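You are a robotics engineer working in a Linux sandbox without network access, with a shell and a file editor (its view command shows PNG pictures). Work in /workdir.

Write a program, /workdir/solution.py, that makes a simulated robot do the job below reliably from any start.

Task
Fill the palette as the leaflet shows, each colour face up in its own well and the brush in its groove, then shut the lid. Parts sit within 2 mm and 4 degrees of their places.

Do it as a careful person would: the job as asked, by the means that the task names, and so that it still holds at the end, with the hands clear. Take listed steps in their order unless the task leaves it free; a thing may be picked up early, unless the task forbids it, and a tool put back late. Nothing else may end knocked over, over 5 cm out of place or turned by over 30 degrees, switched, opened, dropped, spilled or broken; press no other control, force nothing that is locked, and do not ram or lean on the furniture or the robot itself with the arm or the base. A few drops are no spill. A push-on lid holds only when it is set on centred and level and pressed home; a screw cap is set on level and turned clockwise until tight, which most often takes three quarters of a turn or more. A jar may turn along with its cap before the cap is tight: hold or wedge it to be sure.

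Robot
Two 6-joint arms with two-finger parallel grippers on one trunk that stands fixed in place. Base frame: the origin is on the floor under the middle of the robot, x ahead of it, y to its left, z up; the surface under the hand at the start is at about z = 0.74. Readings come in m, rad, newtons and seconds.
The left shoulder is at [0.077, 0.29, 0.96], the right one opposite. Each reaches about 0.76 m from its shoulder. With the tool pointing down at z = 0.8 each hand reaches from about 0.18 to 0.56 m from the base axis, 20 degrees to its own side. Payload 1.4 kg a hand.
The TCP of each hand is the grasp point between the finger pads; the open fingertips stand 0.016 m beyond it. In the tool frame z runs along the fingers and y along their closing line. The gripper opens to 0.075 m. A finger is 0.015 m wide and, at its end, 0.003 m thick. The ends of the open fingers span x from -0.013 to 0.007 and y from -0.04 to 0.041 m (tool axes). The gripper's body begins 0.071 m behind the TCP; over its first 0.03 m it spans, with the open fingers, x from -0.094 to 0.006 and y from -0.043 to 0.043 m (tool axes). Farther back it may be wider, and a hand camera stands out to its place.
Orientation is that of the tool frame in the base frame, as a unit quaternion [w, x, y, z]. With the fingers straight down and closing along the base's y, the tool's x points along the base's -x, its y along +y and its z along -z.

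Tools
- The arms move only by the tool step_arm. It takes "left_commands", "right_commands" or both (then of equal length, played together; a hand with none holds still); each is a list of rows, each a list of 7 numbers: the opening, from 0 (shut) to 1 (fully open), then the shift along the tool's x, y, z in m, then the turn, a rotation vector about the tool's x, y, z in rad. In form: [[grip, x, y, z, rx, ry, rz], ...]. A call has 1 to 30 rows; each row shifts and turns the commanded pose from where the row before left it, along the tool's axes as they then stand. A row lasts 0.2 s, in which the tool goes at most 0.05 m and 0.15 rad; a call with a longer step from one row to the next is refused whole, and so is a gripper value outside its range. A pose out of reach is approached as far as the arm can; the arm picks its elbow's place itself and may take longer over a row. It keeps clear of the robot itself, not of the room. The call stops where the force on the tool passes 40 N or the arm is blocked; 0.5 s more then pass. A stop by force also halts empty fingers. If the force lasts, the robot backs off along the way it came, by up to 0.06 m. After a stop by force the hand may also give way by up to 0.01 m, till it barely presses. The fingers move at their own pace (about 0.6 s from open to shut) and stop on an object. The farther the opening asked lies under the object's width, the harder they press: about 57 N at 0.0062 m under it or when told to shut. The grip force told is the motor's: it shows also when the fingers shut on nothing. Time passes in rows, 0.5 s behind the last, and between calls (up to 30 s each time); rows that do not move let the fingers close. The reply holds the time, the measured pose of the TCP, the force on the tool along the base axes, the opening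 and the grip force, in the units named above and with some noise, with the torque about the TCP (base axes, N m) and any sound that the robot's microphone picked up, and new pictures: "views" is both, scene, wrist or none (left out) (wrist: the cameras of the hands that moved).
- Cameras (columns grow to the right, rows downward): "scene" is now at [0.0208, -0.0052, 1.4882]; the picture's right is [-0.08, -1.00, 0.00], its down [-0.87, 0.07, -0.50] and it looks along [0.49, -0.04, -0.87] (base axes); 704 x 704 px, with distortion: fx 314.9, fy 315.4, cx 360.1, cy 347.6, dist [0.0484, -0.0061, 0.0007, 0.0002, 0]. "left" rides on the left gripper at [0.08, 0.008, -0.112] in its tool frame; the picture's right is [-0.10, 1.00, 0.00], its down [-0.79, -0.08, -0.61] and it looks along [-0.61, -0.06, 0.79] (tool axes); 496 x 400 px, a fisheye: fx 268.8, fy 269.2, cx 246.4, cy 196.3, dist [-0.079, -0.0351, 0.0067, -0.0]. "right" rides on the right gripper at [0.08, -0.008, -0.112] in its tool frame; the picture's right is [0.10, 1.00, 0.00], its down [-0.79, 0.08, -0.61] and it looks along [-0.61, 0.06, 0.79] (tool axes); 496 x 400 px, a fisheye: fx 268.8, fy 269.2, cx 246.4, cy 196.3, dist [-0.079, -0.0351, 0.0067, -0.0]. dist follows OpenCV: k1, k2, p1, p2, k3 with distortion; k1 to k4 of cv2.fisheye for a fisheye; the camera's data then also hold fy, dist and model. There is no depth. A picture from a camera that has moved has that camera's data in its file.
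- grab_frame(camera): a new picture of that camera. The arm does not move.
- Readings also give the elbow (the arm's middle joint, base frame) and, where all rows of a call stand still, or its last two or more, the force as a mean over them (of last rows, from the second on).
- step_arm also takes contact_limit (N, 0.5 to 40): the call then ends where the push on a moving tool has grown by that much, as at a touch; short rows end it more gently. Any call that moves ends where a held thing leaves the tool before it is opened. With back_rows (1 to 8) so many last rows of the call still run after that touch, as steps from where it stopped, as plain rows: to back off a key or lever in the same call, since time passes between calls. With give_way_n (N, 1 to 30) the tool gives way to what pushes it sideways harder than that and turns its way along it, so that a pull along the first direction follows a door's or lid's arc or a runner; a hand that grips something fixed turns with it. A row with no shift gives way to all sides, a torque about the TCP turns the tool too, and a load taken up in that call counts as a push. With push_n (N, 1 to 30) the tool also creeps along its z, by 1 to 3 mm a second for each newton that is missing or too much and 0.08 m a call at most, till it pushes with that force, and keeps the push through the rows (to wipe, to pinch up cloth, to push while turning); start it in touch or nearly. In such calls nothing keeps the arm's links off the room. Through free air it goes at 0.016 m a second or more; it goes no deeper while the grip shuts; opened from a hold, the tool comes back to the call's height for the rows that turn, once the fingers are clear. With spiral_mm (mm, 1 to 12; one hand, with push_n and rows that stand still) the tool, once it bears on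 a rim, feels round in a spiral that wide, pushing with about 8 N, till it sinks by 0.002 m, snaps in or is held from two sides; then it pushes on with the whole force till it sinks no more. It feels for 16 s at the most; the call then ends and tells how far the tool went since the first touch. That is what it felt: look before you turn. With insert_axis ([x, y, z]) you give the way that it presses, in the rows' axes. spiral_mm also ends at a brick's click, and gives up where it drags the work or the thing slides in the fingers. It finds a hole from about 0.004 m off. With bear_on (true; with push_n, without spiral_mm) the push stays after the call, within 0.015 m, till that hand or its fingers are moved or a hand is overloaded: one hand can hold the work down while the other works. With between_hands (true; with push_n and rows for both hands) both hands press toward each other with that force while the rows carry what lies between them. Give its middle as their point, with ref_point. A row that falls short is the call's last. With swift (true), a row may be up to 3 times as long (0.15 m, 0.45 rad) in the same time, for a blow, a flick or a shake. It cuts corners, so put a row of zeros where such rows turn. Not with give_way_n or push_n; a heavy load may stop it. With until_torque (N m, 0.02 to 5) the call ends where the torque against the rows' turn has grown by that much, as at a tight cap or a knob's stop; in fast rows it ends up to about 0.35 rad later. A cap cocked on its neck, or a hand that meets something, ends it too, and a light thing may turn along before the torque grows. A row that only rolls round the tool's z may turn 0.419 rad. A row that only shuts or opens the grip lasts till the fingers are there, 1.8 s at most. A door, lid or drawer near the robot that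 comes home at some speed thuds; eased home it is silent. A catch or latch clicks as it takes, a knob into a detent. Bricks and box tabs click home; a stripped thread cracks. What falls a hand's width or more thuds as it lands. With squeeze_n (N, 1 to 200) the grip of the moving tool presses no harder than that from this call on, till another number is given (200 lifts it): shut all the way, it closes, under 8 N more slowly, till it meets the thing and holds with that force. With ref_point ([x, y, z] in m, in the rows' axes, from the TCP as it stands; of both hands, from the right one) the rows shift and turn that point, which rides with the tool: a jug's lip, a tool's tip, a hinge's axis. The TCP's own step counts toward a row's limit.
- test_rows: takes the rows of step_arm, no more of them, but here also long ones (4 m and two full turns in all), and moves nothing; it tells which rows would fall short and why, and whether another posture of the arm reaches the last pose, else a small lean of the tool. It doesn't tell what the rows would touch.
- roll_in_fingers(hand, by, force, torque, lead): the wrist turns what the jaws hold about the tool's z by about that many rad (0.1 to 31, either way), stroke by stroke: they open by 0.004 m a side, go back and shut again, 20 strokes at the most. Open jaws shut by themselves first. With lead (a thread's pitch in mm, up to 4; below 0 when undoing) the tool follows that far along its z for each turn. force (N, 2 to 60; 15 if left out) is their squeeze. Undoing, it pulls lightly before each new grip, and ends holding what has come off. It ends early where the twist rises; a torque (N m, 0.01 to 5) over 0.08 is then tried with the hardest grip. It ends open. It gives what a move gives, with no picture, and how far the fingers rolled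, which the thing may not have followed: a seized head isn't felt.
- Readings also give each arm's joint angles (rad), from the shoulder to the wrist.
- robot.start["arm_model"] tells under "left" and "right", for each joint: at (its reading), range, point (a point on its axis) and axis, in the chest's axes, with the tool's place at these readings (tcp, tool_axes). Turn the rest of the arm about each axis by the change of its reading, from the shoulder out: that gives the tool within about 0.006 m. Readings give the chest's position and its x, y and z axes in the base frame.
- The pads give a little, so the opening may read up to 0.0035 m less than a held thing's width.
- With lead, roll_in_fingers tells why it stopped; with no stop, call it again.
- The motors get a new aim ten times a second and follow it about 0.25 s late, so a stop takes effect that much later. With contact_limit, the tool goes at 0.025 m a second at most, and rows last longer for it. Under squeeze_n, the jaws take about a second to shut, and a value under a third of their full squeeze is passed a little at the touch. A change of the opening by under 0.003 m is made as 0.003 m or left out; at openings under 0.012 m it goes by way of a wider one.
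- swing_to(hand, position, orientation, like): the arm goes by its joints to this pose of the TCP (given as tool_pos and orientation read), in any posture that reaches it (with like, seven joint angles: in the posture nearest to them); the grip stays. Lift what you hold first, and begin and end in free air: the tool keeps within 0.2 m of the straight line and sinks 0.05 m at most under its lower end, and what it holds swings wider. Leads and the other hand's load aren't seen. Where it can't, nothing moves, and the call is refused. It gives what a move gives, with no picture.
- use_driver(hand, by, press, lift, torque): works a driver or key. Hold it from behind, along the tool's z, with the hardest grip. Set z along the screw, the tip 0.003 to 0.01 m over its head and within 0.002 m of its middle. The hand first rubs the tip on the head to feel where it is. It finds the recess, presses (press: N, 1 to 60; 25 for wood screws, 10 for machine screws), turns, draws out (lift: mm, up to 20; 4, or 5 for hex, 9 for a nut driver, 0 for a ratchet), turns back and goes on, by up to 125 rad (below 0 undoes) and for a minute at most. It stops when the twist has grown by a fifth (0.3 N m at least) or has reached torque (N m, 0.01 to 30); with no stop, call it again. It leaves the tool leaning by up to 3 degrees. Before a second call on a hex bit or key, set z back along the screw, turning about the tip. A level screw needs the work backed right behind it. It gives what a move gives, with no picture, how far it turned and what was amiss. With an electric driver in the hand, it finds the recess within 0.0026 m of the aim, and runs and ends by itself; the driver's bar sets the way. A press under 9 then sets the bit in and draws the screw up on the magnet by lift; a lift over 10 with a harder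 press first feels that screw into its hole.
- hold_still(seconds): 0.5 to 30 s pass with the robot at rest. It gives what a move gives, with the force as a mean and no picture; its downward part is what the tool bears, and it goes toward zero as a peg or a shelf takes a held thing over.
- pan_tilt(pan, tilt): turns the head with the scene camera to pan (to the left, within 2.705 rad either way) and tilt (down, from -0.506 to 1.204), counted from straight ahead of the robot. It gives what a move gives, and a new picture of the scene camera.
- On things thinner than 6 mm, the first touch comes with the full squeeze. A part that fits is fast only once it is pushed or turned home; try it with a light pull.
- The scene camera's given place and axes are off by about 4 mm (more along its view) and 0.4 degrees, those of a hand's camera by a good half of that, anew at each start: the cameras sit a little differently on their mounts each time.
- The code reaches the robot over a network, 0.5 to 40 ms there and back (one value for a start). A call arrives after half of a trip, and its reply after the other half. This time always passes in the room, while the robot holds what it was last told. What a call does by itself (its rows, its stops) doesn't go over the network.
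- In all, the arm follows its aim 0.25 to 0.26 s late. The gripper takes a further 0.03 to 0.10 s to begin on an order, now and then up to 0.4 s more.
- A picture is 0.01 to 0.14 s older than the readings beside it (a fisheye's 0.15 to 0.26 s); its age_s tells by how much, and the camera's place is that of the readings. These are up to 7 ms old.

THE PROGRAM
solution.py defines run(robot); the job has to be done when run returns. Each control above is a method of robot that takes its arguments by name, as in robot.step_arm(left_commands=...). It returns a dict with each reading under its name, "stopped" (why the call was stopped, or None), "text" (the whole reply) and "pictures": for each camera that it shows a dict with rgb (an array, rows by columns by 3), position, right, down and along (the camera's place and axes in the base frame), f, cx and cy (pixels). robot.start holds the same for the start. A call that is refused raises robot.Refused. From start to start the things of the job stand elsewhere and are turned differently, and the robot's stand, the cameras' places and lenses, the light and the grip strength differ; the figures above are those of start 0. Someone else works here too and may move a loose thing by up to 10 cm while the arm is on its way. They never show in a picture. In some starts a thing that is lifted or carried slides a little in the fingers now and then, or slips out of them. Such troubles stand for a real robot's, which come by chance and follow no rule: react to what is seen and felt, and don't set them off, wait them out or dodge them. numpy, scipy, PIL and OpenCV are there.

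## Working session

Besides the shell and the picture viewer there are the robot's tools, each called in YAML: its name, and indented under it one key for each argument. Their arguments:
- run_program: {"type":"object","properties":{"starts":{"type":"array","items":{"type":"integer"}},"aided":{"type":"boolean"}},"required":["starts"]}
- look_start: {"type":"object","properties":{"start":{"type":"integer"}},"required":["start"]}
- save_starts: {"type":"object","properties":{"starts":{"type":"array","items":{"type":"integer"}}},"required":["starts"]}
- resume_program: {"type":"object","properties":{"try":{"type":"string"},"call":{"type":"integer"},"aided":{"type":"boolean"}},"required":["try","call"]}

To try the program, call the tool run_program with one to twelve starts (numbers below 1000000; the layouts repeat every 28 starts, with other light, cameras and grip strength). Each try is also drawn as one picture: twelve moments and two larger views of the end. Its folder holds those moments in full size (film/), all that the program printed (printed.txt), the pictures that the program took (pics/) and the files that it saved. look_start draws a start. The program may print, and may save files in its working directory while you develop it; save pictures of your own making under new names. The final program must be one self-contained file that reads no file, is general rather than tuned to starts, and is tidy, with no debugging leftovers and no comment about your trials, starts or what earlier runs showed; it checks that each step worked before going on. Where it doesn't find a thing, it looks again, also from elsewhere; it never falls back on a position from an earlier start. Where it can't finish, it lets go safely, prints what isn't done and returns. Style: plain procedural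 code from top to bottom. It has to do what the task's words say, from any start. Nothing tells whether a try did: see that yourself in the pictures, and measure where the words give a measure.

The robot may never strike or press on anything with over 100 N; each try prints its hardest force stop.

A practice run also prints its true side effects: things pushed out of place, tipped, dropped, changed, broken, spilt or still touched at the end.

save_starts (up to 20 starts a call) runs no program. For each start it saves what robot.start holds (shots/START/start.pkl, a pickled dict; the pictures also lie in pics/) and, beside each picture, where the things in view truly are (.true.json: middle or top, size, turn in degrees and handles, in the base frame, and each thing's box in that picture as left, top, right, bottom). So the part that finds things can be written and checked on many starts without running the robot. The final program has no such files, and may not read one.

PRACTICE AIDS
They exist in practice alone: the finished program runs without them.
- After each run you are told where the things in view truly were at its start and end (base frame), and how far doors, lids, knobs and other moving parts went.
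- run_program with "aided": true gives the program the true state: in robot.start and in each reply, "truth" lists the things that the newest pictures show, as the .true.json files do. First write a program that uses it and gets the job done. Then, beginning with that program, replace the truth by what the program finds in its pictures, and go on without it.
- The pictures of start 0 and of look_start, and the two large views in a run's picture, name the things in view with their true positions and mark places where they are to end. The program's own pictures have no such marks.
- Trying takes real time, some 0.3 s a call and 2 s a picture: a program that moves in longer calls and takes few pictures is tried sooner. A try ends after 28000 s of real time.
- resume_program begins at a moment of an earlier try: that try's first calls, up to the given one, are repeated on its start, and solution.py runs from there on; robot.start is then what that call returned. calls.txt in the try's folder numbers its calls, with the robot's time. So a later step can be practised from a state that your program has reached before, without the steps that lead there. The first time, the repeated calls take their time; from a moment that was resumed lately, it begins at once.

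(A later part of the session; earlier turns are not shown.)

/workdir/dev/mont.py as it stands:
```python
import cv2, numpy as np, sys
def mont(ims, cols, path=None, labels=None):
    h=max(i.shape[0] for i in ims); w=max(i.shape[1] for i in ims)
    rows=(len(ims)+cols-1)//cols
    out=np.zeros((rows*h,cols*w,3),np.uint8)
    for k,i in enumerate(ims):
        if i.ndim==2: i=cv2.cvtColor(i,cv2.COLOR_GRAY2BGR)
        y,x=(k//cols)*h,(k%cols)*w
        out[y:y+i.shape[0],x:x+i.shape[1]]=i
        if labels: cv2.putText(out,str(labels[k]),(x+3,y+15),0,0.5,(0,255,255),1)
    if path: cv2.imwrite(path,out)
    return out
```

View /workdir/view/m0.png

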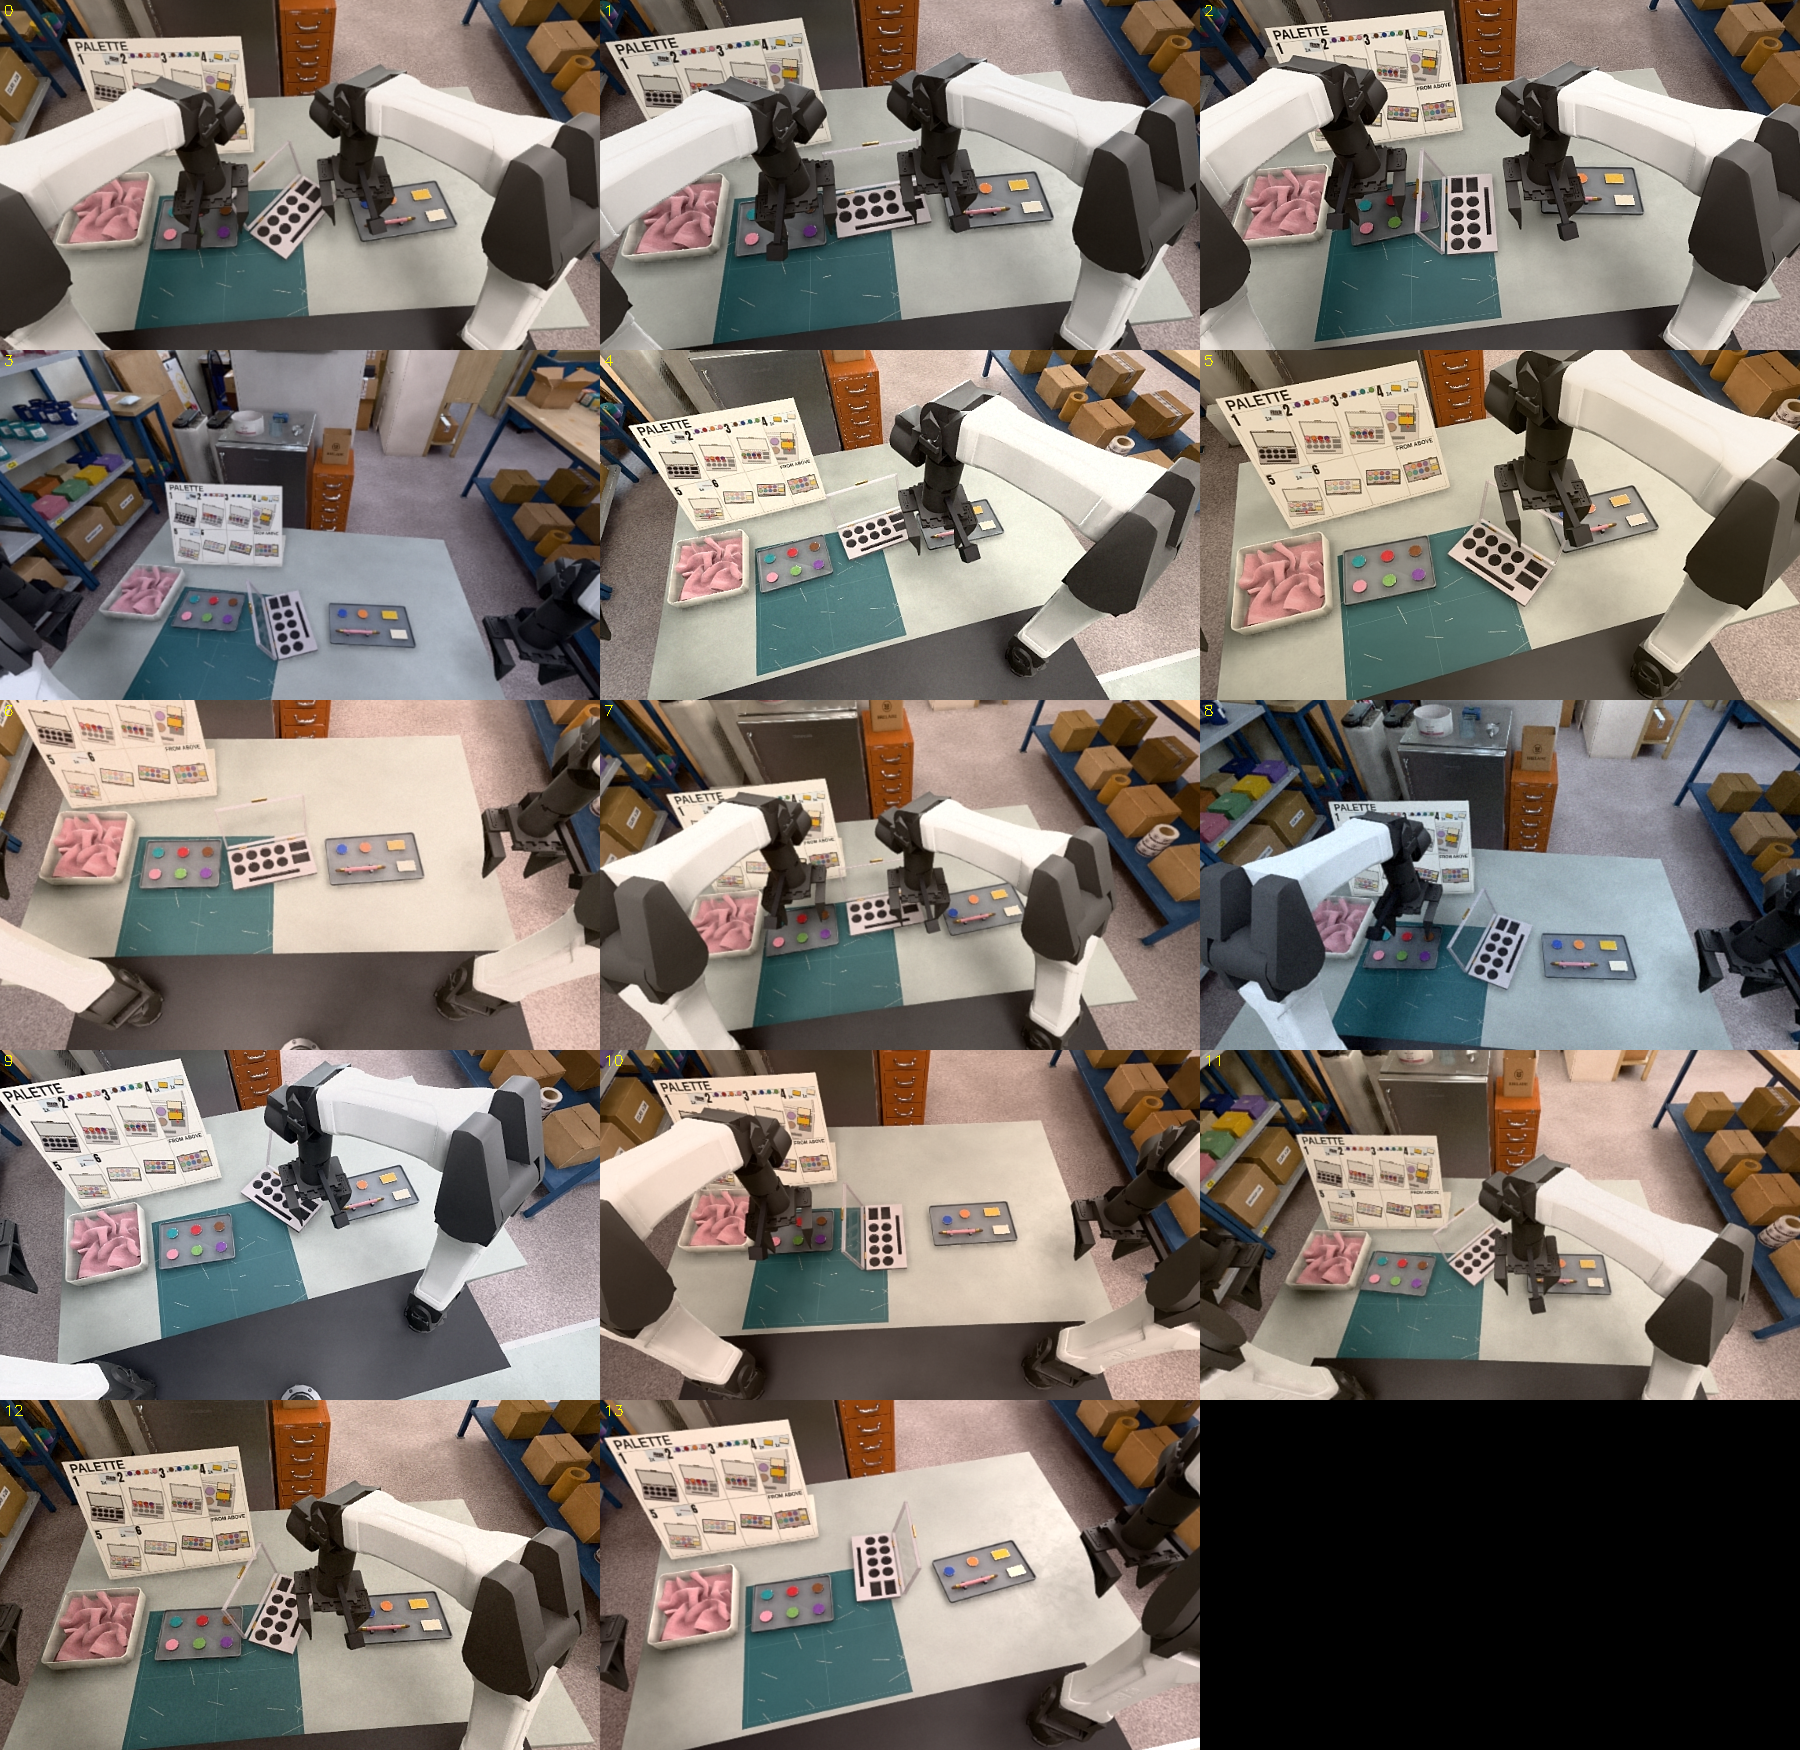

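View /workdir/view/m1.png

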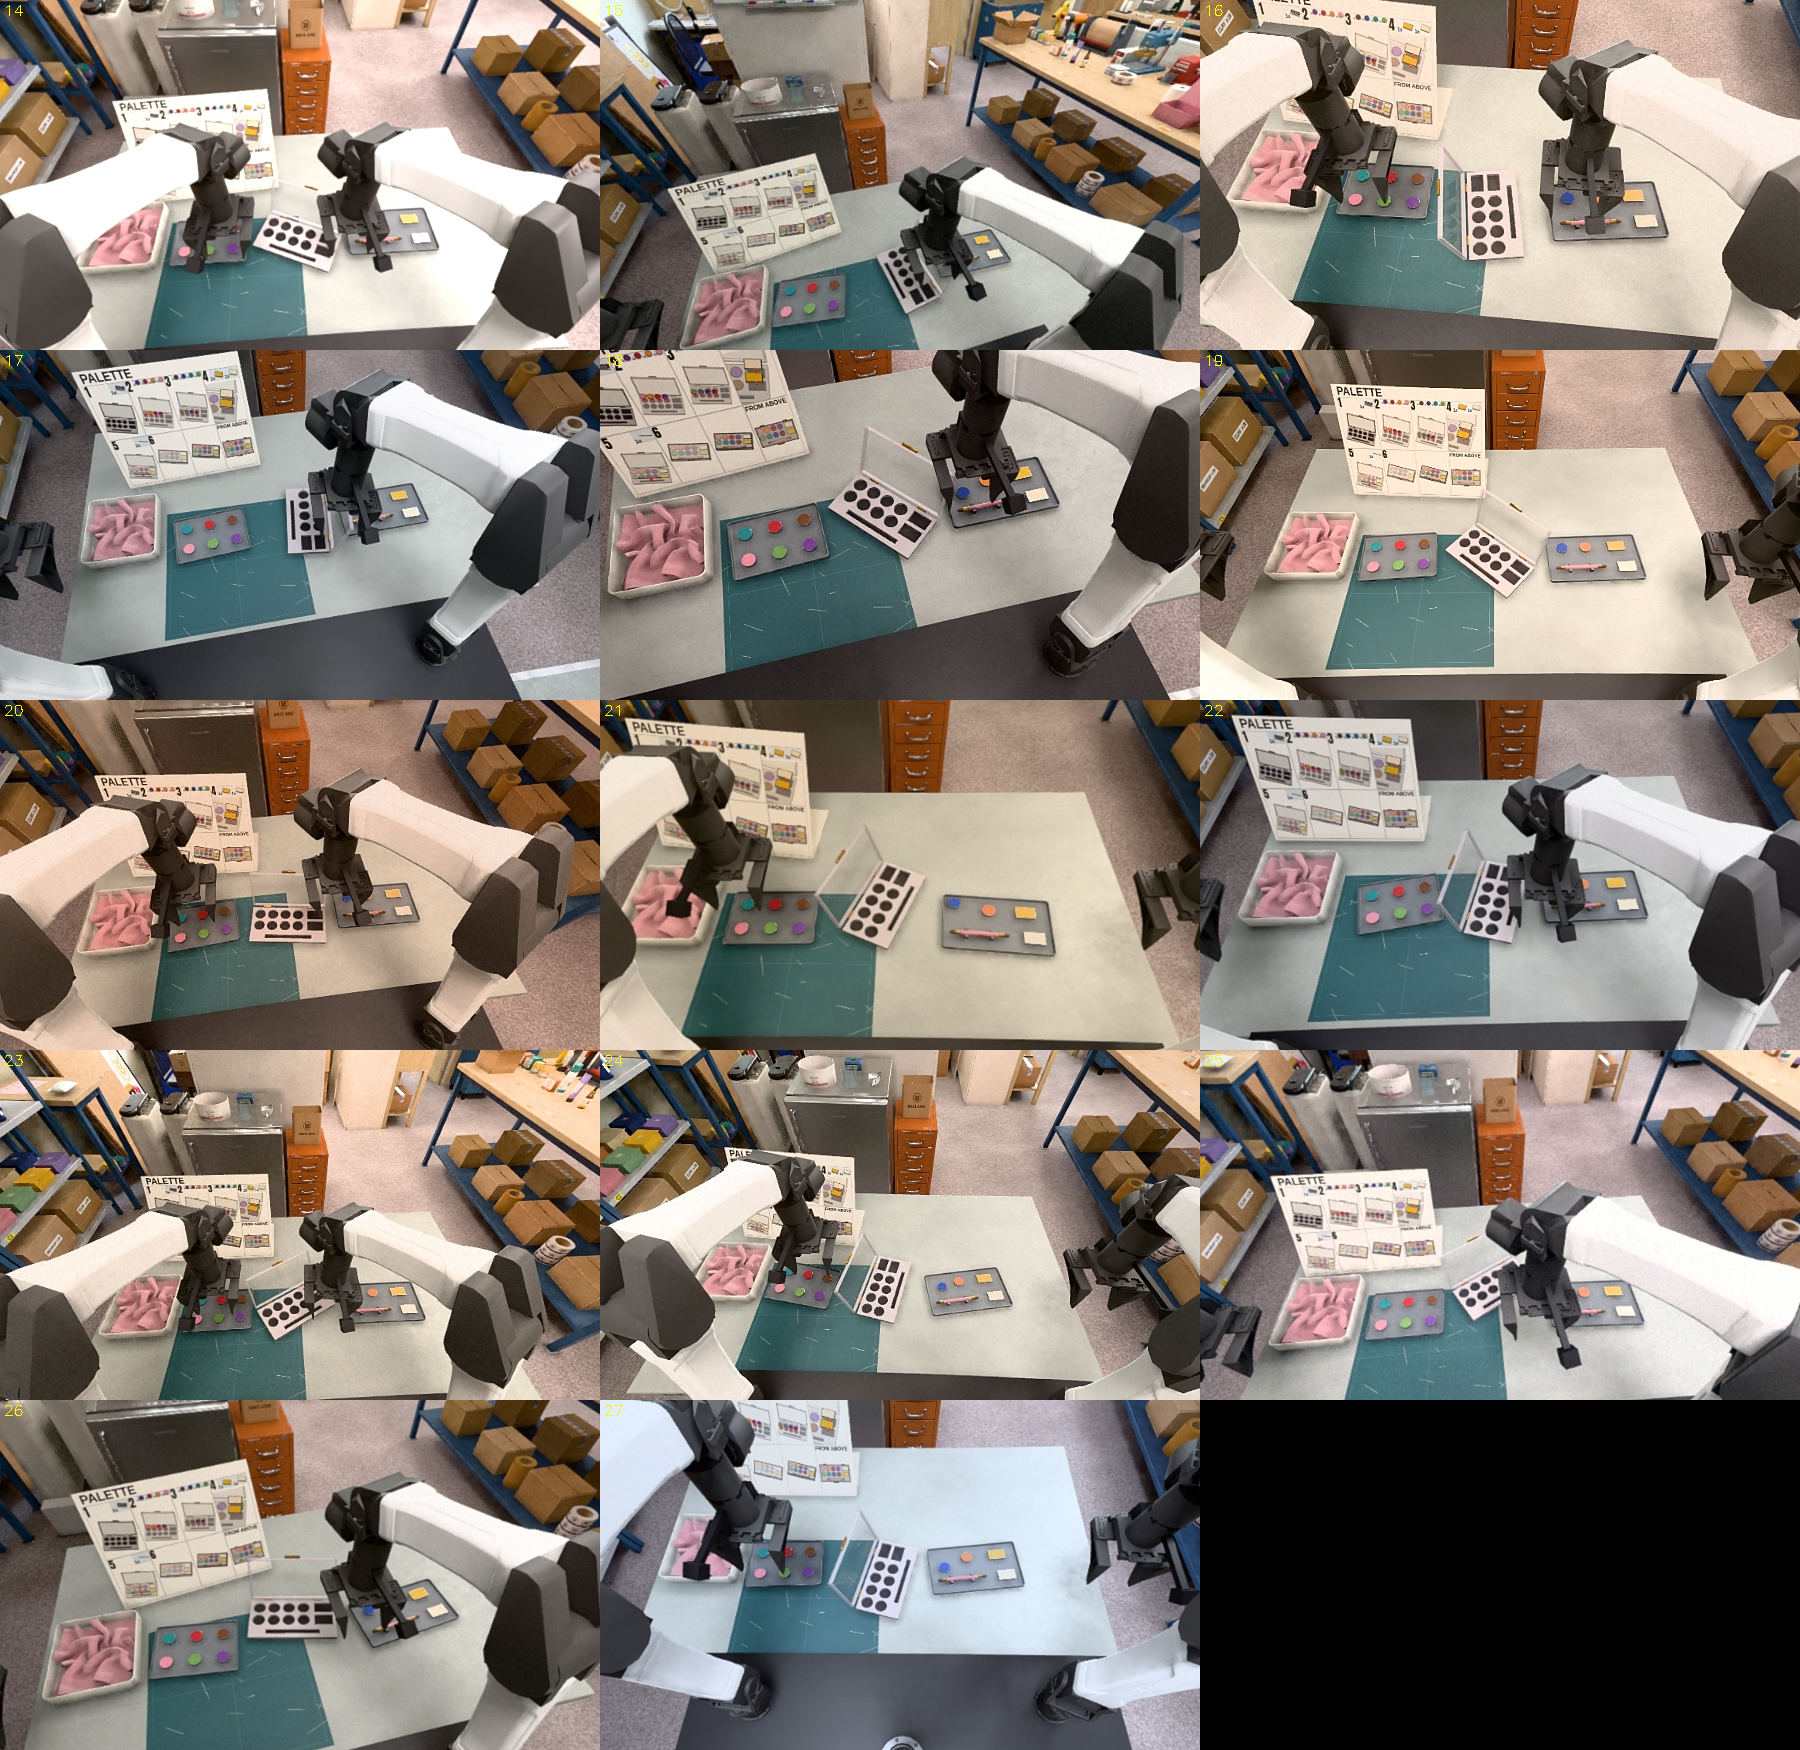

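```bash
cd /workdir; python3 - <<'E'
import sys; sys.path.insert(0,'dev')
from mont import *
ims=[]
for s,b in [(5,(60,135,320,320)),(9,(60,135,300,290)),(13,(55,125,300,295)),(22,(80,135,310,285))]:
    im=cv2.imread(f'shots/{s}/pics/000_scene.png')[b[1]:b[3],b[0]:b[2]]
    ims.append(cv2.resize(im,None,fx=3.5,fy=3.5,interpolation=cv2.INTER_CUBIC))
mont(ims,2,'view/a.png')
import pickle
for s in range(28):
    d=pickle.load(open(f'shots/{s}/start.pkl','rb'))
    p=d['pictures']
    print(s,d['left_tool_pos'],d['left_orientation'],d['right_tool_pos'],d['right_orientation'],d['head pan, tilt'],p['scene']['position'],p['scene']['f'],p['left']['f'],p['left']['rgb'].shape,p['scene']['rgb'].shape,d['chest position'])
E
```

```text
0 [0.3102, 0.1245, 0.9578] [0.002, 0.0, 1.0, -0.005] [0.3137, -0.12, 0.9575] [0.007, -0.001, 1.0, 0.001] [-0.077, 1.052] [ 0.0208 -0.0052  1.4882] 314.9 268.8 (400, 496, 3) (704, 704, 3) [-0.0001, 0.0001, 0.96]
1 [0.3105, 0.1223, 0.9569] [0.0, -0.001, 1.0, -0.003] [0.3165, -0.1093, 0.9562] [0.004, -0.001, 1.0, -0.001] [-0.113, 1.052] [ 0.0205 -0.0077  1.4882] 341.5 268.8 (400, 496, 3) (704, 704, 3) [0.0001, -0.0, 0.9598]
2 [0.3566, 0.1693, 0.9576] [0.001, 0.0, 1.0, -0.004] [0.3117, -0.1193, 0.9576] [0.002, -0.001, 1.0, 0.004] [-0.11, 1.037] [ 0.0216 -0.0074  1.4893] 339.5 268.8 (400, 496, 3) (704, 704, 3) [-0.0001, 0.0001, 0.96]
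3 [0.2505, 0.594, 0.9583] [-0.003, -0.002, 1.0, 0.01] [0.3003, -0.3999, 0.9549] [-0.003, 0.001, 1.0, -0.01] [0.119, 0.812] [0.0344 0.0096 1.506 ] 263.0 268.8 (400, 496, 3) (704, 704, 3) [0.0001, -0.0001, 0.9601]
4 [0.2722, 0.4511, 1.0176] [0.003, -0.004, 1.0, 0.012] [0.2878, -0.1691, 1.0263] [-0.001, -0.001, 1.0, 0.002] [-0.267, 1.066] [ 0.0176 -0.0175  1.4872] 273.8 268.8 (400, 496, 3) (704, 704, 3) [0.0002, -0.0, 0.9599]
5 [0.285, 0.4245, 0.9552] [-0.003, -0.001, 1.0, 0.009] [0.2917, -0.163, 1.0267] [0.001, 0.0, 1.0, 0.004] [-0.272, 1.073] [ 0.017  -0.0176  1.4867] 348.4 268.8 (400, 496, 3) (704, 704, 3) [0.0001, 0.0001, 0.96]
6 [0.2694, 0.581, 0.9566] [0.003, -0.002, 1.0, 0.005] [0.2941, -0.4096, 0.9563] [0.001, 0.001, 1.0, 0.002] [-0.019, 1.201] [ 1.030e-02 -1.100e-03  1.479e+00] 298.2 268.8 (400, 496, 3) (704, 704, 3) [0.0, -0.0001, 0.96]
7 [0.3619, 0.1688, 0.9558] [0.012, 0.001, 1.0, -0.002] [0.3246, -0.0837, 0.9561] [0.004, -0.002, 1.0, -0.001] [-0.131, 1.037] [ 0.0214 -0.0089  1.4893] 273.3 268.8 (400, 496, 3) (704, 704, 3) [-0.0, 0.0001, 0.96]
8 [0.3673, 0.2379, 0.9567] [0.002, -0.002, 1.0, -0.002] [0.2912, -0.4181, 0.9565] [0.001, 0.002, 1.0, -0.005] [0.089, 0.927] [0.0285 0.0066 1.4971] 282.4 268.8 (400, 496, 3) (704, 704, 3) [0.0001, 0.0001, 0.96]
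9 [0.274, 0.4458, 0.9989] [-0.001, 0.0, 1.0, 0.011] [0.3067, -0.1326, 0.9578] [0.001, 0.001, 1.0, 0.004] [-0.264, 1.19] [ 0.0092 -0.0148  1.4795] 277.0 268.8 (400, 496, 3) (704, 704, 3) [0.0001, -0.0, 0.96]
10 [0.3302, 0.2178, 0.957] [0.001, 0.0, 1.0, 0.0] [0.2808, -0.4388, 0.9544] [-0.004, 0.002, 1.0, -0.01] [-0.047, 1.133] [ 0.0153 -0.0029  1.483 ] 274.5 268.8 (400, 496, 3) (704, 704, 3) [0.0001, -0.0002, 0.9601]
11 [0.2189, 0.5054, 1.0238] [0.0, -0.001, 1.0, 0.015] [0.2714, -0.0416, 1.0003] [0.003, 0.001, 1.0, 0.001] [0.026, 1.012] [0.0235 0.0019 1.4908] 265.1 268.8 (400, 496, 3) (704, 704, 3) [-0.0, -0.0, 0.9603]
12 [0.256, 0.47, 0.9943] [-0.005, 0.0, 1.0, 0.009] [0.3202, -0.0935, 0.9575] [0.001, -0.001, 1.0, 0.004] [-0.082, 1.004] [ 0.0239 -0.0058  1.4915] 327.5 268.8 (400, 496, 3) (704, 704, 3) [0.0002, 0.0, 0.9599]
13 [0.2687, 0.4535, 0.9538] [-0.006, 0.0, 1.0, 0.006] [0.254, -0.476, 0.9894] [0.0, 0.002, 1.0, -0.011] [-0.208, 1.082] [ 0.0174 -0.0133  1.4861] 313.9 268.8 (400, 496, 3) (704, 704, 3) [0.0, -0.0001, 0.96]
14 [0.3106, 0.1272, 0.9573] [0.004, 0.0, 1.0, 0.0] [0.306, -0.1342, 0.9575] [0.001, 0.0, 1.0, 0.004] [-0.072, 0.972] [ 0.0259 -0.0052  1.4937] 289.1 268.8 (400, 496, 3) (704, 704, 3) [0.0001, 0.0001, 0.9601]
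15 [0.2898, 0.4199, 0.9561] [-0.003, -0.001, 1.0, 0.01] [0.2744, -0.1887, 1.0137] [-0.005, 0.001, 1.0, 0.0] [-0.283, 0.829] [ 0.0309 -0.0224  1.5046] 255.6 268.8 (400, 496, 3) (704, 704, 3) [0.0, -0.0, 0.96]
16 [0.3264, 0.2744, 0.9564] [0.013, 0.0, 1.0, 0.0] [0.323, -0.0872, 0.9572] [0.004, -0.002, 1.0, 0.0] [0.089, 1.086] [0.0184 0.0057 1.486 ] 361.1 268.8 (400, 496, 3) (704, 704, 3) [-0.0, 0.0001, 0.96]
17 [0.2745, 0.4416, 0.9834] [-0.001, 0.0, 1.0, 0.007] [0.3005, -0.1452, 0.9901] [0.0, -0.001, 1.0, 0.004] [-0.178, 1.145] [ 0.0135 -0.0107  1.4822] 287.0 268.8 (400, 496, 3) (704, 704, 3) [-0.0, 0.0001, 0.9601]
18 [0.2722, 0.4505, 0.9856] [-0.002, -0.001, 1.0, 0.003] [0.3339, -0.2097, 0.957] [-0.001, 0.0, 1.0, 0.003] [-0.236, 1.157] [ 0.012  -0.0139  1.4816] 360.6 268.8 (400, 496, 3) (704, 704, 3) [0.0, -0.0001, 0.9598]
19 [0.2949, 0.5618, 0.9576] [-0.002, -0.002, 1.0, 0.012] [0.2805, -0.434, 0.9564] [-0.002, 0.001, 1.0, -0.008] [-0.005, 1.021] [ 2.3100e-02 -4.0000e-04  1.4903e+00] 312.3 268.8 (400, 496, 3) (704, 704, 3) [0.0001, -0.0001, 0.9599]
20 [0.3498, 0.1851, 0.9571] [0.002, -0.001, 1.0, 0.003] [0.3077, -0.1299, 0.992] [0.002, -0.001, 1.0, 0.003] [-0.134, 1.052] [ 0.0204 -0.009   1.4881] 263.6 268.8 (400, 496, 3) (704, 704, 3) [0.0, 0.0001, 0.9601]
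21 [0.3709, 0.3023, 0.9567] [0.0, 0.003, 1.0, -0.003] [0.2887, -0.42, 0.9799] [-0.003, 0.002, 1.0, -0.008] [0.012, 1.021] [2.3000e-02 8.0000e-04 1.4902e+00] 355.6 268.8 (400, 496, 3) (704, 704, 3) [-0.0, -0.0001, 0.96]
22 [0.2504, 0.4793, 0.9928] [0.004, 0.0, 1.0, 0.004] [0.3216, -0.0871, 0.9572] [-0.001, -0.001, 1.0, 0.004] [-0.024, 1.052] [ 0.021  -0.0016  1.4882] 338.4 268.8 (400, 496, 3) (704, 704, 3) [-0.0, -0.0001, 0.9599]
23 [0.3483, 0.1797, 0.9575] [-0.011, 0.001, 1.0, 0.008] [0.3205, -0.0961, 0.9572] [0.003, -0.003, 1.0, -0.001] [-0.054, 0.899] [ 0.0302 -0.0042  1.4991] 254.2 268.8 (400, 496, 3) (704, 704, 3) [-0.0, -0.0, 0.9599]
24 [0.3617, 0.2222, 0.9825] [-0.004, 0.0, 1.0, 0.003] [0.2906, -0.4158, 0.985] [-0.003, 0.0, 1.0, -0.008] [0.019, 0.969] [0.0263 0.0015 1.494 ] 256.1 268.8 (400, 496, 3) (704, 704, 3) [0.0002, -0.0, 0.9601]
25 [0.2586, 0.4698, 0.9563] [0.002, -0.002, 1.0, 0.008] [0.2552, -0.0953, 1.0147] [-0.001, -0.001, 1.0, 0.004] [-0.091, 0.915] [ 0.0292 -0.0068  1.4979] 288.0 268.8 (400, 496, 3) (704, 704, 3) [-0.0001, -0.0002, 0.9599]
26 [0.2845, 0.4331, 0.9549] [-0.003, -0.001, 1.0, 0.008] [0.3329, -0.2122, 0.9783] [0.001, 0.001, 1.0, 0.004] [-0.239, 0.949] [ 0.0254 -0.0174  1.4953] 343.8 268.8 (400, 496, 3) (704, 704, 3) [-0.0002, 0.0001, 0.96]
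27 [0.2912, 0.2662, 1.0059] [0.001, -0.001, 1.0, -0.003] [0.2938, -0.4101, 0.9562] [-0.001, 0.002, 1.0, -0.005] [0.016, 1.201] [1.040e-02 9.000e-04 1.479e+00] 286.9 268.8 (400, 496, 3) (704, 704, 3) [0.0001, -0.0, 0.96]
```

View /workdir/view/a.png

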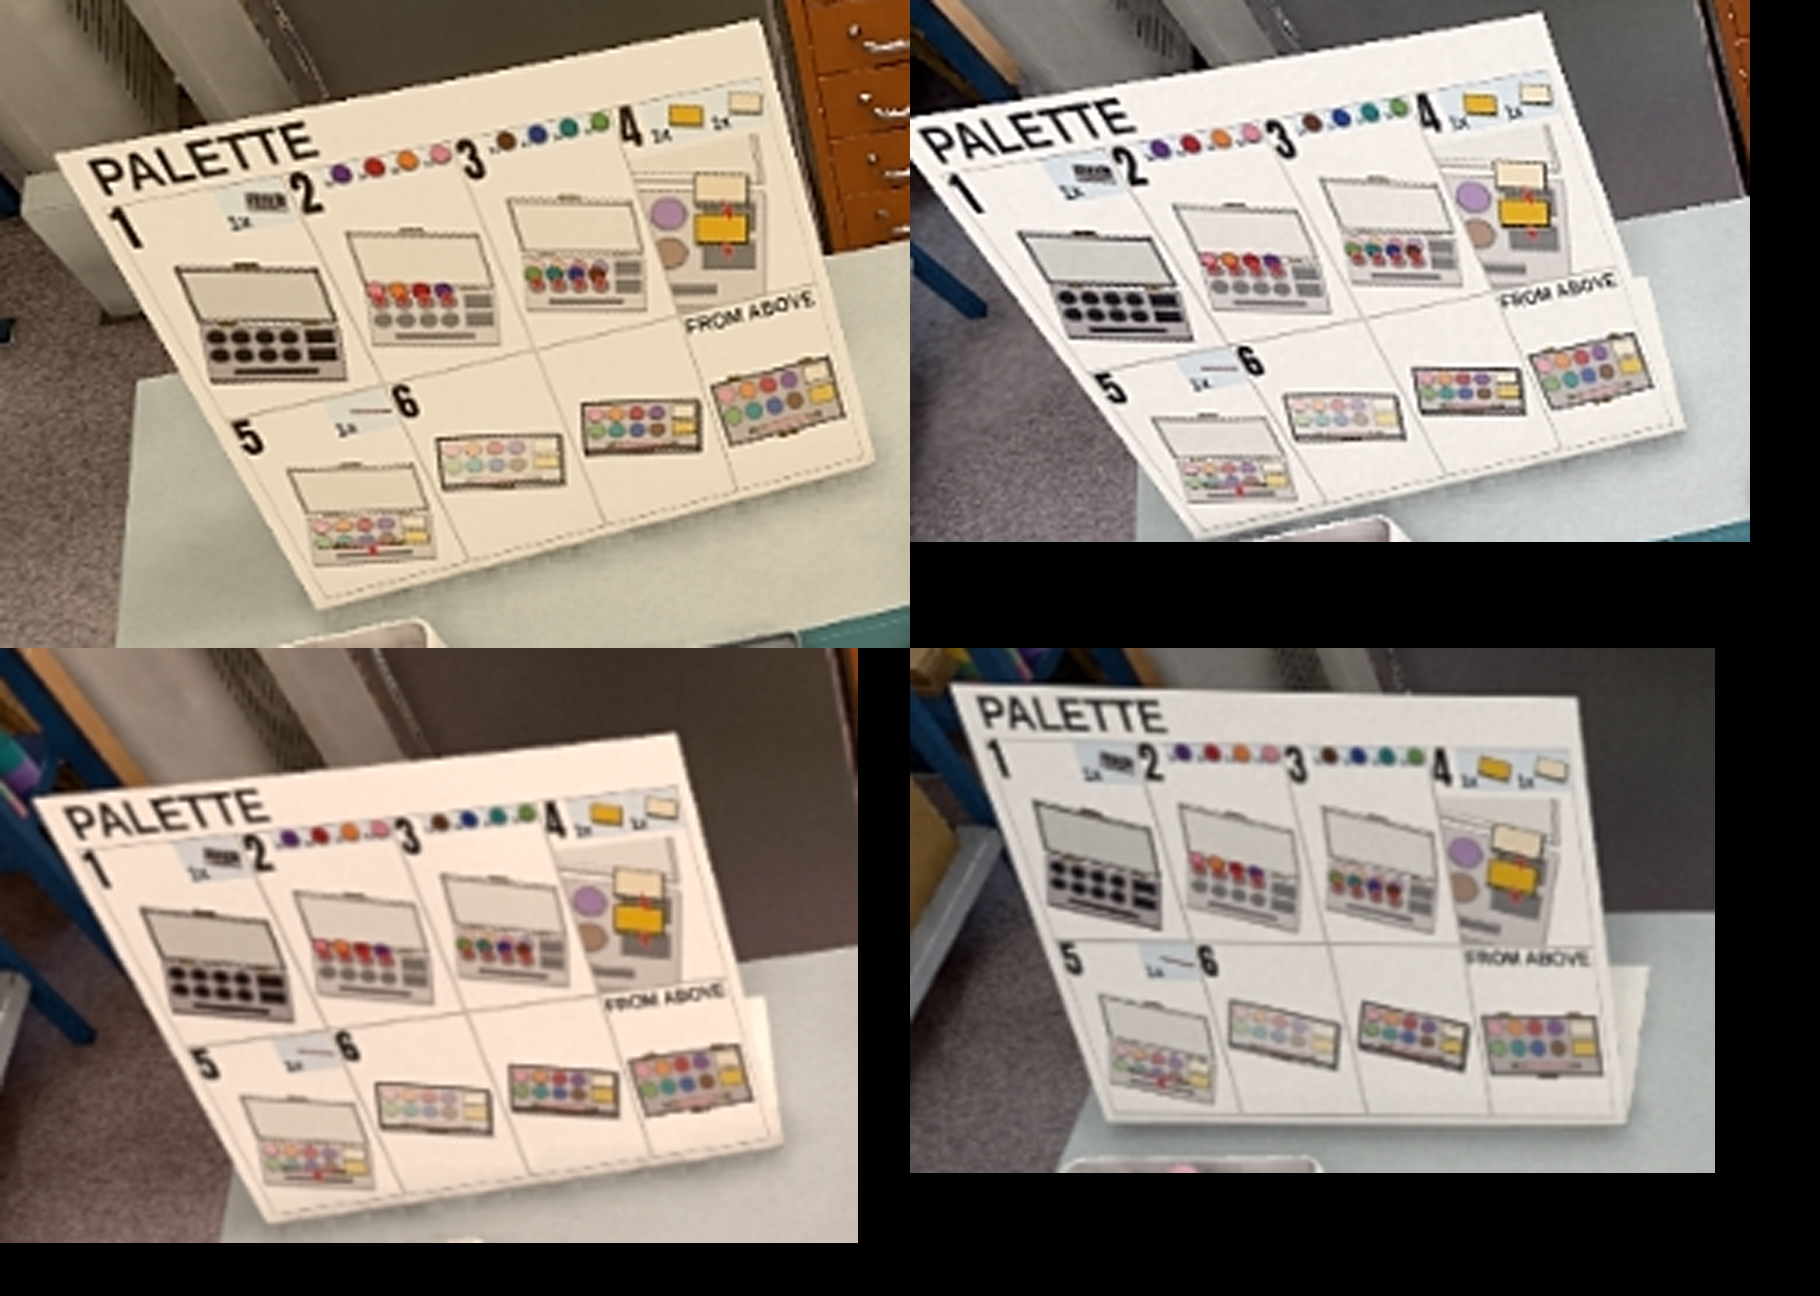

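```bash
cd /workdir; cat > dev/base.py <<'E'
import numpy as np, cv2, pickle
from scipy.spatial.transform import Rotation as Rot
def rv(v): return Rot.from_rotvec(v).as_matrix()
def logr(R): return Rot.from_matrix(R).as_rotvec()
def quat(q): return Rot.from_quat([q[1],q[2],q[3],q[0]]).as_matrix()
DOWN=np.diag([-1.,1,-1])
def tool_rot(yaw,lean=0.,roll=0.):
    # yaw: direction in which the fingers lean forward (camera is behind)
    return rv([0,0,yaw])@rv([0,-lean,0])@rv([roll,0,0])@DOWN
class Dev:
    def __init__(s,robot):
        s.r=robot; s.last=robot.start; s.log=[('start',None,robot.start)]
        s.cmd={h:(np.array(robot.start[h+'_tool_pos']),quat(robot.start[h+'_orientation'])) for h in('left','right')}
        s.grip={'left':1.,'right':1.}
    def call(s,name,**k):
        r=getattr(s.r,name)(**k); s.log.append((name,k,r,{h:s.cmd[h] for h in s.cmd}))
        if 'left_tool_pos' in r: s.last=r
        return r
    def pose(s,h): return np.array(s.last[h+'_tool_pos']),quat(s.last[h+'_orientation'])
    def move(s,h,p,R,grip=None,step=0.04,views='none',rest=0,**k):
        p0,R0=s.cmd[h]; p=np.array(p,float)
        if grip is not None: s.grip[h]=grip
        w=logr(R0.T@R); n=int(max(1,np.ceil(np.linalg.norm(p-p0)/step),np.ceil(np.linalg.norm(w)/0.14)))
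        rows=[]
        for i in range(n):
            Ri=R0@rv(w*i/n)
            rows.append([s.grip[h],*(Ri.T@(p-p0)/n),*(w/n)])
        rows+=[[s.grip[h],0,0,0,0,0,0]]*rest
        rows=[[float(x) for x in r] for r in rows]
        s.cmd[h]=(p,R)
        while rows:
            kk=dict(k); kk[h+'_commands']=rows[:30]; rows=rows[30:]
            if not rows and views!='none': kk['views']=views
            r=s.call('step_arm',**kk)
        a,B=s.pose(h)
        print(len(s.log)-1,h,'t',r['time_s'],'cmd',p.round(4),'err mm',((a-p)*1000).round(1),'deg',np.degrees(logr(B@R.T)).round(1),'F',r[h+'_ft_force'],'open',r[h+'_opening'],r['stopped'])
        return r
    def save(s,name='log.pkl'):
        pickle.dump(s.log,open(name,'wb'))
E
cat > dev/e1.py <<'E'
def run(robot):
    d=Dev(robot)
    T={t['name']:t for t in robot.start['truth']} if isinstance(robot.start.get('truth'),list) else None
    print(type(robot.start.get('truth')))
    r=d.move('left',*d.cmd['left'])
    print(r['text'])
    for i in range(2): d.move('left',*d.cmd['left'],rest=3)
    d.move('right',[0.25,-0.42,0.96],tool_rot(0))
    d.move('left',[0.25,0.50,0.96],tool_rot(0))
    r=d.call('pan_tilt',pan=0.,tilt=0.9); print(r['text'])
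    d.move('left',[0.45,0.24,0.90],tool_rot(0),views='wrist',rest=2)
    d.move('left',[0.42,0.235,0.82],tool_rot(0),views='wrist',rest=2)
    d.move('left',[0.42,0.235,0.78],tool_rot(0),views='both',rest=2)
    d.move('left',[0.42,0.235,0.78],tool_rot(0),grip=0.45,views='wrist',rest=3)
    d.move('left',[0.42,0.235,0.78],tool_rot(0),grip=0.0,views='wrist',rest=3)
    d.move('left',[0.42,0.235,0.92],tool_rot(0),grip=1)
    d.move('left',[0.25,0.50,0.96],tool_rot(0))
    d.move('right',[0.43,-0.30,0.90],tool_rot(0),views='wrist',rest=2)
    d.move('right',[0.44,-0.27,0.80],tool_rot(0),views='wrist',rest=2)
    d.move('right',[0.44,-0.36,0.80],tool_rot(0),views='wrist',rest=2)
    d.move('right',[0.40,-0.30,0.92],tool_rot(0))
    d.move('right',[0.40,-0.02,0.90],tool_rot(0),views='wrist',rest=2)
    d.move('right',[0.43,-0.02,0.80],tool_rot(0,0.5),views='both',rest=2)
    d.move('right',[0.44,-0.05,0.775],tool_rot(0,0.6),views='wrist',rest=2)
    d.move('right',[0.35,-0.05,0.80],tool_rot(0,0.9),views='wrist',rest=2)
    d.move('right',[0.33,-0.10,0.95],tool_rot(0,0.0))
    d.move('left',[0.50,0.28,0.93],tool_rot(0,0.9),views='wrist',rest=2)
    d.move('left',[0.58,0.20,0.90],tool_rot(0,0.9),views='wrist',rest=2)
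    d.move('left',[0.30,0.10,0.93],tool_rot(-1.57,0.9),views='both',rest=2)
    d.save()
E
cat dev/base.py dev/e1.py > solution.py
```

```text
(no output)
```

run_program:
  starts: [1]
  aided: true

```text
start 1: the program ran to its end; ended at 45 s after 25 calls; force stops 0; side effects: none; picture: runs/004_start1/film.png
truly, at the start (base frame, m): palette case middle [0.466, -0.015, 0.745], turned -85.0 degrees; round colour pan middle [0.418, 0.297, 0.748], turned -88.0 degrees; round colour pan middle [0.497, -0.292, 0.748], turned -90.0 degrees; round colour pan middle [0.488, 0.231, 0.748], turned -88.0 degrees; round colour pan middle [0.423, 0.161, 0.748], turned -88.0 degrees; round colour pan middle [0.42, 0.229, 0.748], turned -88.0 degrees; round colour pan middle [0.486, 0.299, 0.748], turned -88.0 degrees; round colour pan middle [0.497, -0.225, 0.748], turned -90.0 degrees; round colour pan middle [0.491, 0.163, 0.748], turned -88.0 degrees; oblong powder pan middle [0.428, -0.395, 0.748], turned -90.0 degrees; oblong powder pan middle [0.497, -0.38, 0.748], turned -90.0 degrees; double-ended brush middle [0.427, -0.267, 0.756], turned -90.0 degrees; pressed pan tray middle [0.454, 0.23, 0.745], turned -88.0 degrees; palette lid middle [0.557, -0.007, 0.81], turned to 108.4 degrees (shut 0.0, open 108.0); pan and brush tray middle [0.463, -0.31, 0.748], turned -90.0 degrees; face cloth middle [0.496, 0.466, 0.758], its own corners [[0.594, 0.554, 0.756], [0.405, 0.555, 0.747], [0.396, 0.403, 0.747], [0.594, 0.376, 0.751]], 39% lying open
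truly, at the end (base frame, m): palette case middle [0.466, -0.015, 0.745], turned -85.0 degrees; round colour pan middle [0.418, 0.297, 0.748], turned -88.0 degrees; round colour pan middle [0.497, -0.292, 0.748], turned -90.0 degrees; round colour pan middle [0.488, 0.231, 0.748], turned -88.0 degrees; round colour pan middle [0.423, 0.161, 0.748], turned -88.0 degrees; round colour pan middle [0.42, 0.229, 0.748], turned -88.0 degrees; round colour pan middle [0.486, 0.299, 0.748], turned -88.0 degrees; round colour pan middle [0.497, -0.225, 0.748], turned -90.0 degrees; round colour pan middle [0.491, 0.163, 0.748], turned -88.0 degrees; oblong powder pan middle [0.428, -0.395, 0.748], turned -90.0 degrees; oblong powder pan middle [0.497, -0.38, 0.748], turned -90.0 degrees; double-ended brush middle [0.427, -0.267, 0.756], turned -90.0 degrees; pressed pan tray middle [0.454, 0.23, 0.745], turned -88.0 degrees; palette lid middle [0.557, -0.007, 0.81], turned to 108.4 degrees (shut 0.0, open 108.0); pan and brush tray middle [0.463, -0.31, 0.748], turned -90.0 degrees; face cloth middle [0.496, 0.466, 0.758], its own corners [[0.594, 0.554, 0.756], [0.405, 0.555, 0.747], [0.396, 0.403, 0.747], [0.594, 0.376, 0.751]], 39% lying open
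truly, parts that move: palette lid turns from 0 (shut) to 108 (open) degrees: 108.4 at the start, 108.4 to 108.4 on the way, 108.4 at the end
ngles: [-0.473, -0.035, 0.0, 1.943, 1.23, 1.583, -0.475]
right_elbow: [0.0691, -0.305, 1.2241]
chest position: [0.0001, -0.0, 0.9598]
chest axes: [[1.0, 0.0, 0.0], [0.0, 1.0, 0.0], [0.0, 0.0, 1.0]]
head pan, tilt: [-0.002, 0.902]
7 left t 12.1 cmd [0.45 0.24 0.9 ] err mm [ 0.2 -1.5  2.6] deg [-0.2 -0.5 -0.1] F [-2.6, 0.6, -0.3] open 0.0751 None
8 left t 13.7 cmd [0.42  0.235 0.82 ] err mm [-2.9  1.1 -1.5] deg [-0.1  0.6  0. ] F [1.1, 0.3, -0.3] open 0.0751 None
9 left t 14.8 cmd [0.42  0.235 0.78 ] err mm [-0.1  0.4  3.3] deg [-0.2 -0.2  0. ] F [-0.6, 0.4, -0.4] open 0.0751 None
10 left t 16.4 cmd [0.42  0.235 0.78 ] err mm [-0.8  1.3  1.4] deg [-0.1 -0.1  0.1] F [0.7, 1.0, -0.4] open 0.0342 None
11 left t 17.9 cmd [0.42  0.235 0.78 ] err mm [-0.8  1.1  1.3] deg [-0.1 -0.1  0.1] F [0.0, 0.5, 0.1] open 0.0 None
12 left t 19.2 cmd [0.42  0.235 0.92 ] err mm [-0.4  0.1 -2.2] deg [ 0.   0.3 -0.1] F [-2.1, 0.7, -2.6] open 0.0751 None
13 left t 21.4 cmd [0.25 0.5  0.96] err mm [-0.3  1.8 -1.3] deg [0.9 0.2 0.1] F [-3.7, -4.0, -2.6] open 0.0751 None
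14 right t 23.5 cmd [ 0.43 -0.3   0.9 ] err mm [-0.7 -1.3  0.7] deg [-0.3 -0.5  0.2] F [-2.4, -0.7, -0.3] open 0.0751 None
15 right t 25.0 cmd [ 0.44 -0.27  0.8 ] err mm [-0.7 -1.8  2.3] deg [-0.2 -0.3  0.2] F [0.1, 0.7, 0.6] open 0.0751 None
16 right t 26.5 cmd [ 0.44 -0.36  0.8 ] err mm [-1.5 -1.8  2.6] deg [-0.5 -0.5  0. ] F [-1.3, 0.5, 0.7] open 0.0751 None
17 right t 27.9 cmd [ 0.4  -0.3   0.92] err mm [-0.8 -1.6 -2.5] deg [-0.2  0.5  0.2] F [2.2, -0.1, -1.8] open 0.0751 None
18 right t 30.4 cmd [ 0.4  -0.02  0.9 ] err mm [-0.5 -0.1  0.1] deg [ 0.3 -0.2  0.3] F [-2.3, -0.7, -1.0] open 0.0751 None
19 right t 32.1 cmd [ 0.43 -0.02  0.8 ] err mm [ 1.2 -1.2 -3.6] deg [-0.   0.4 -0.4] F [1.6, 0.8, -1.0] open 0.0751 None
20 right t 33.5 cmd [ 0.44  -0.05   0.775] err mm [-1.8  3.5 -1.9] deg [0.1 0.8 0.5] F [0.3, 1.0, 1.5] open 0.0751 None
21 right t 35.0 cmd [ 0.35 -0.05  0.8 ] err mm [-0.8 -1.1 -2.1] deg [-0.4  0.6  0.2] F [1.3, 0.7, -0.3] open 0.0751 None
22 right t 37.0 cmd [ 0.33 -0.1   0.95] err mm [-3.   0.3  2.1] deg [ 0.  -0.1  0.2] F [-1.0, 0.1, -2.6] open 0.0751 None
23 left t 39.7 cmd [0.5  0.28 0.93] err mm [0.6 1.9 0.4] deg [ 0.1 -0.  -0.5] F [-0.3, 0.2, 0.3] open 0.0751 None
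24 left t 41.2 cmd [0.58 0.2  0.9 ] err mm [-0.1  1.6  1.6] deg [ 0.1 -0.4 -0.5] F [-2.6, 0.6, -0.1] open 0.0751 None
25 left t 44.7 cmd [0.3  0.1  0.93] err mm [ 1.4  1.2 -2.4] deg [-0.2 -0.   0.1] F [1.0, 0.4, 0.5] open 0.0751 None
```

```bash
cd /workdir; ls runs/004_start1 runs/004_start1/pics; head -30 runs/004_start1/printed.txt; cat runs/004_start1/calls.txt | head -5; python3 - <<'E'
import sys,glob; sys.path.insert(0,'dev')
from mont import *
fs=sorted(glob.glob('runs/004_start1/pics/*left.png'))[1:]
mont([cv2.resize(cv2.imread(f),None,fx=1.25,fy=1.25,interpolation=cv2.INTER_CUBIC) for f in fs],3,'view/a.png',[f[-12:] for f in fs])
fs=sorted(glob.glob('runs/004_start1/pics/*right.png'))[1:]
mont([cv2.resize(cv2.imread(f),None,fx=1.25,fy=1.25,interpolation=cv2.INTER_CUBIC) for f in fs],3,'view/b.png',[f[-12:] for f in fs])
E
```

```text
runs/004_start1:
calls.txt
film
film.png
log.pkl
pics
printed.txt
solution.py

runs/004_start1/pics:
000_left.json
000_left.png
000_right.json
000_right.png
000_scene.json
000_scene.png
007_scene.json
007_scene.png
008_left.json
008_left.png
009_left.json
009_left.png
010_left.json
010_left.png
010_scene.json
010_scene.png
011_left.json
011_left.png
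012_left.json
012_left.png
016_right.json
016_right.png
017_right.json
017_right.png
018_right.json
018_right.png
021_right.json
021_right.png
022_right.json
022_right.png
022_scene.json
022_scene.png
023_right.json
023_right.png
024_right.json
024_right.png
026_left.json
026_left.png
028_left.json
028_left.png
029_left.json
029_left.png
029_scene.json
029_scene.png
<class 'list'>
1 left t 0.8 cmd [0.3105 0.1223 0.9569] err mm [0.  0.1 0. ] deg [0. 0. 0.] F [-0.9, 0.4, 0.1] open 0.0751 None
time_s: 0.8
left_tool_pos: [0.3105, 0.1224, 0.9569]
left_orientation: [0.0, -0.001, 1.0, -0.003]
left_ft_force: [-0.9, 0.4, 0.1]
left_mean force: [0.02, -0.25, -0.21]
left_ft_torque: [0.0, 0.01, -0.03]
left_opening: 0.0751
left_gripper_force: 0.1
left_joint angles: [0.539, 0.274, 0.0, 1.604, 1.26, 1.566, 0.541]
left_elbow: [0.1378, 0.2529, 1.214]
right_tool_pos: [0.3165, -0.1092, 0.9562]
right_orientation: [0.004, -0.001, 1.0, -0.001]
right_ft_force: [0.9, -0.1, -0.2]
right_mean force: [-0.01, -0.04, 0.17]
right_ft_torque: [0.02, 0.0, 0.01]
right_opening: 0.0751
right_gripper_force: 0.0
right_joint angles: [0.569, 0.319, 0.0, 1.546, 1.271, 1.576, 0.565]
right_elbow: [0.147, -0.2451, 1.2109]
left joints allow a turn about the tool's z of: [2.793, -1.571]
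chest position: [0.0001, -0.0, 0.9598]
chest axes: [[1.0, 0.0, 0.0], [0.0, 1.0, 0.0], [0.0, 0.0, 1.0]]
head pan, tilt: [-0.113, 1.052]
2 left t 2.1 cmd [0.3105 0.1223 0.9569] err mm [0.  0.1 0. ] deg [0. 0. 0.] F [-0.5, 0.1, -0.6] open 0.0751 None
3 left t 3.4 cmd [0.3105 0.1223 0.9569] err mm [0.  0.1 0. ] deg [0. 0. 0.] F [-0.4, -0.5, 0.5] open 0.0751 None
4 right t 5.6 cmd [ 0.25 -0.42  0.96] err mm [-1.4 -0.9 -0.6] deg [-0.7  0.3  0.2] F [-4.0, 1.6, -2.1] open 0.0751 None
5 left t 8.3 cmd [0.25 0.5  0.96] err mm [ 0.8  1.7 -1.7] deg [0.8 0.3 0. ] F [3.0, 2.8, 0.9] open 0.0751 None
time_s: 9.4
1 0.8 s step_arm
2 2.1 s step_arm
3 3.4 s step_arm
4 5.6 s step_arm
5 8.3 s step_arm
```

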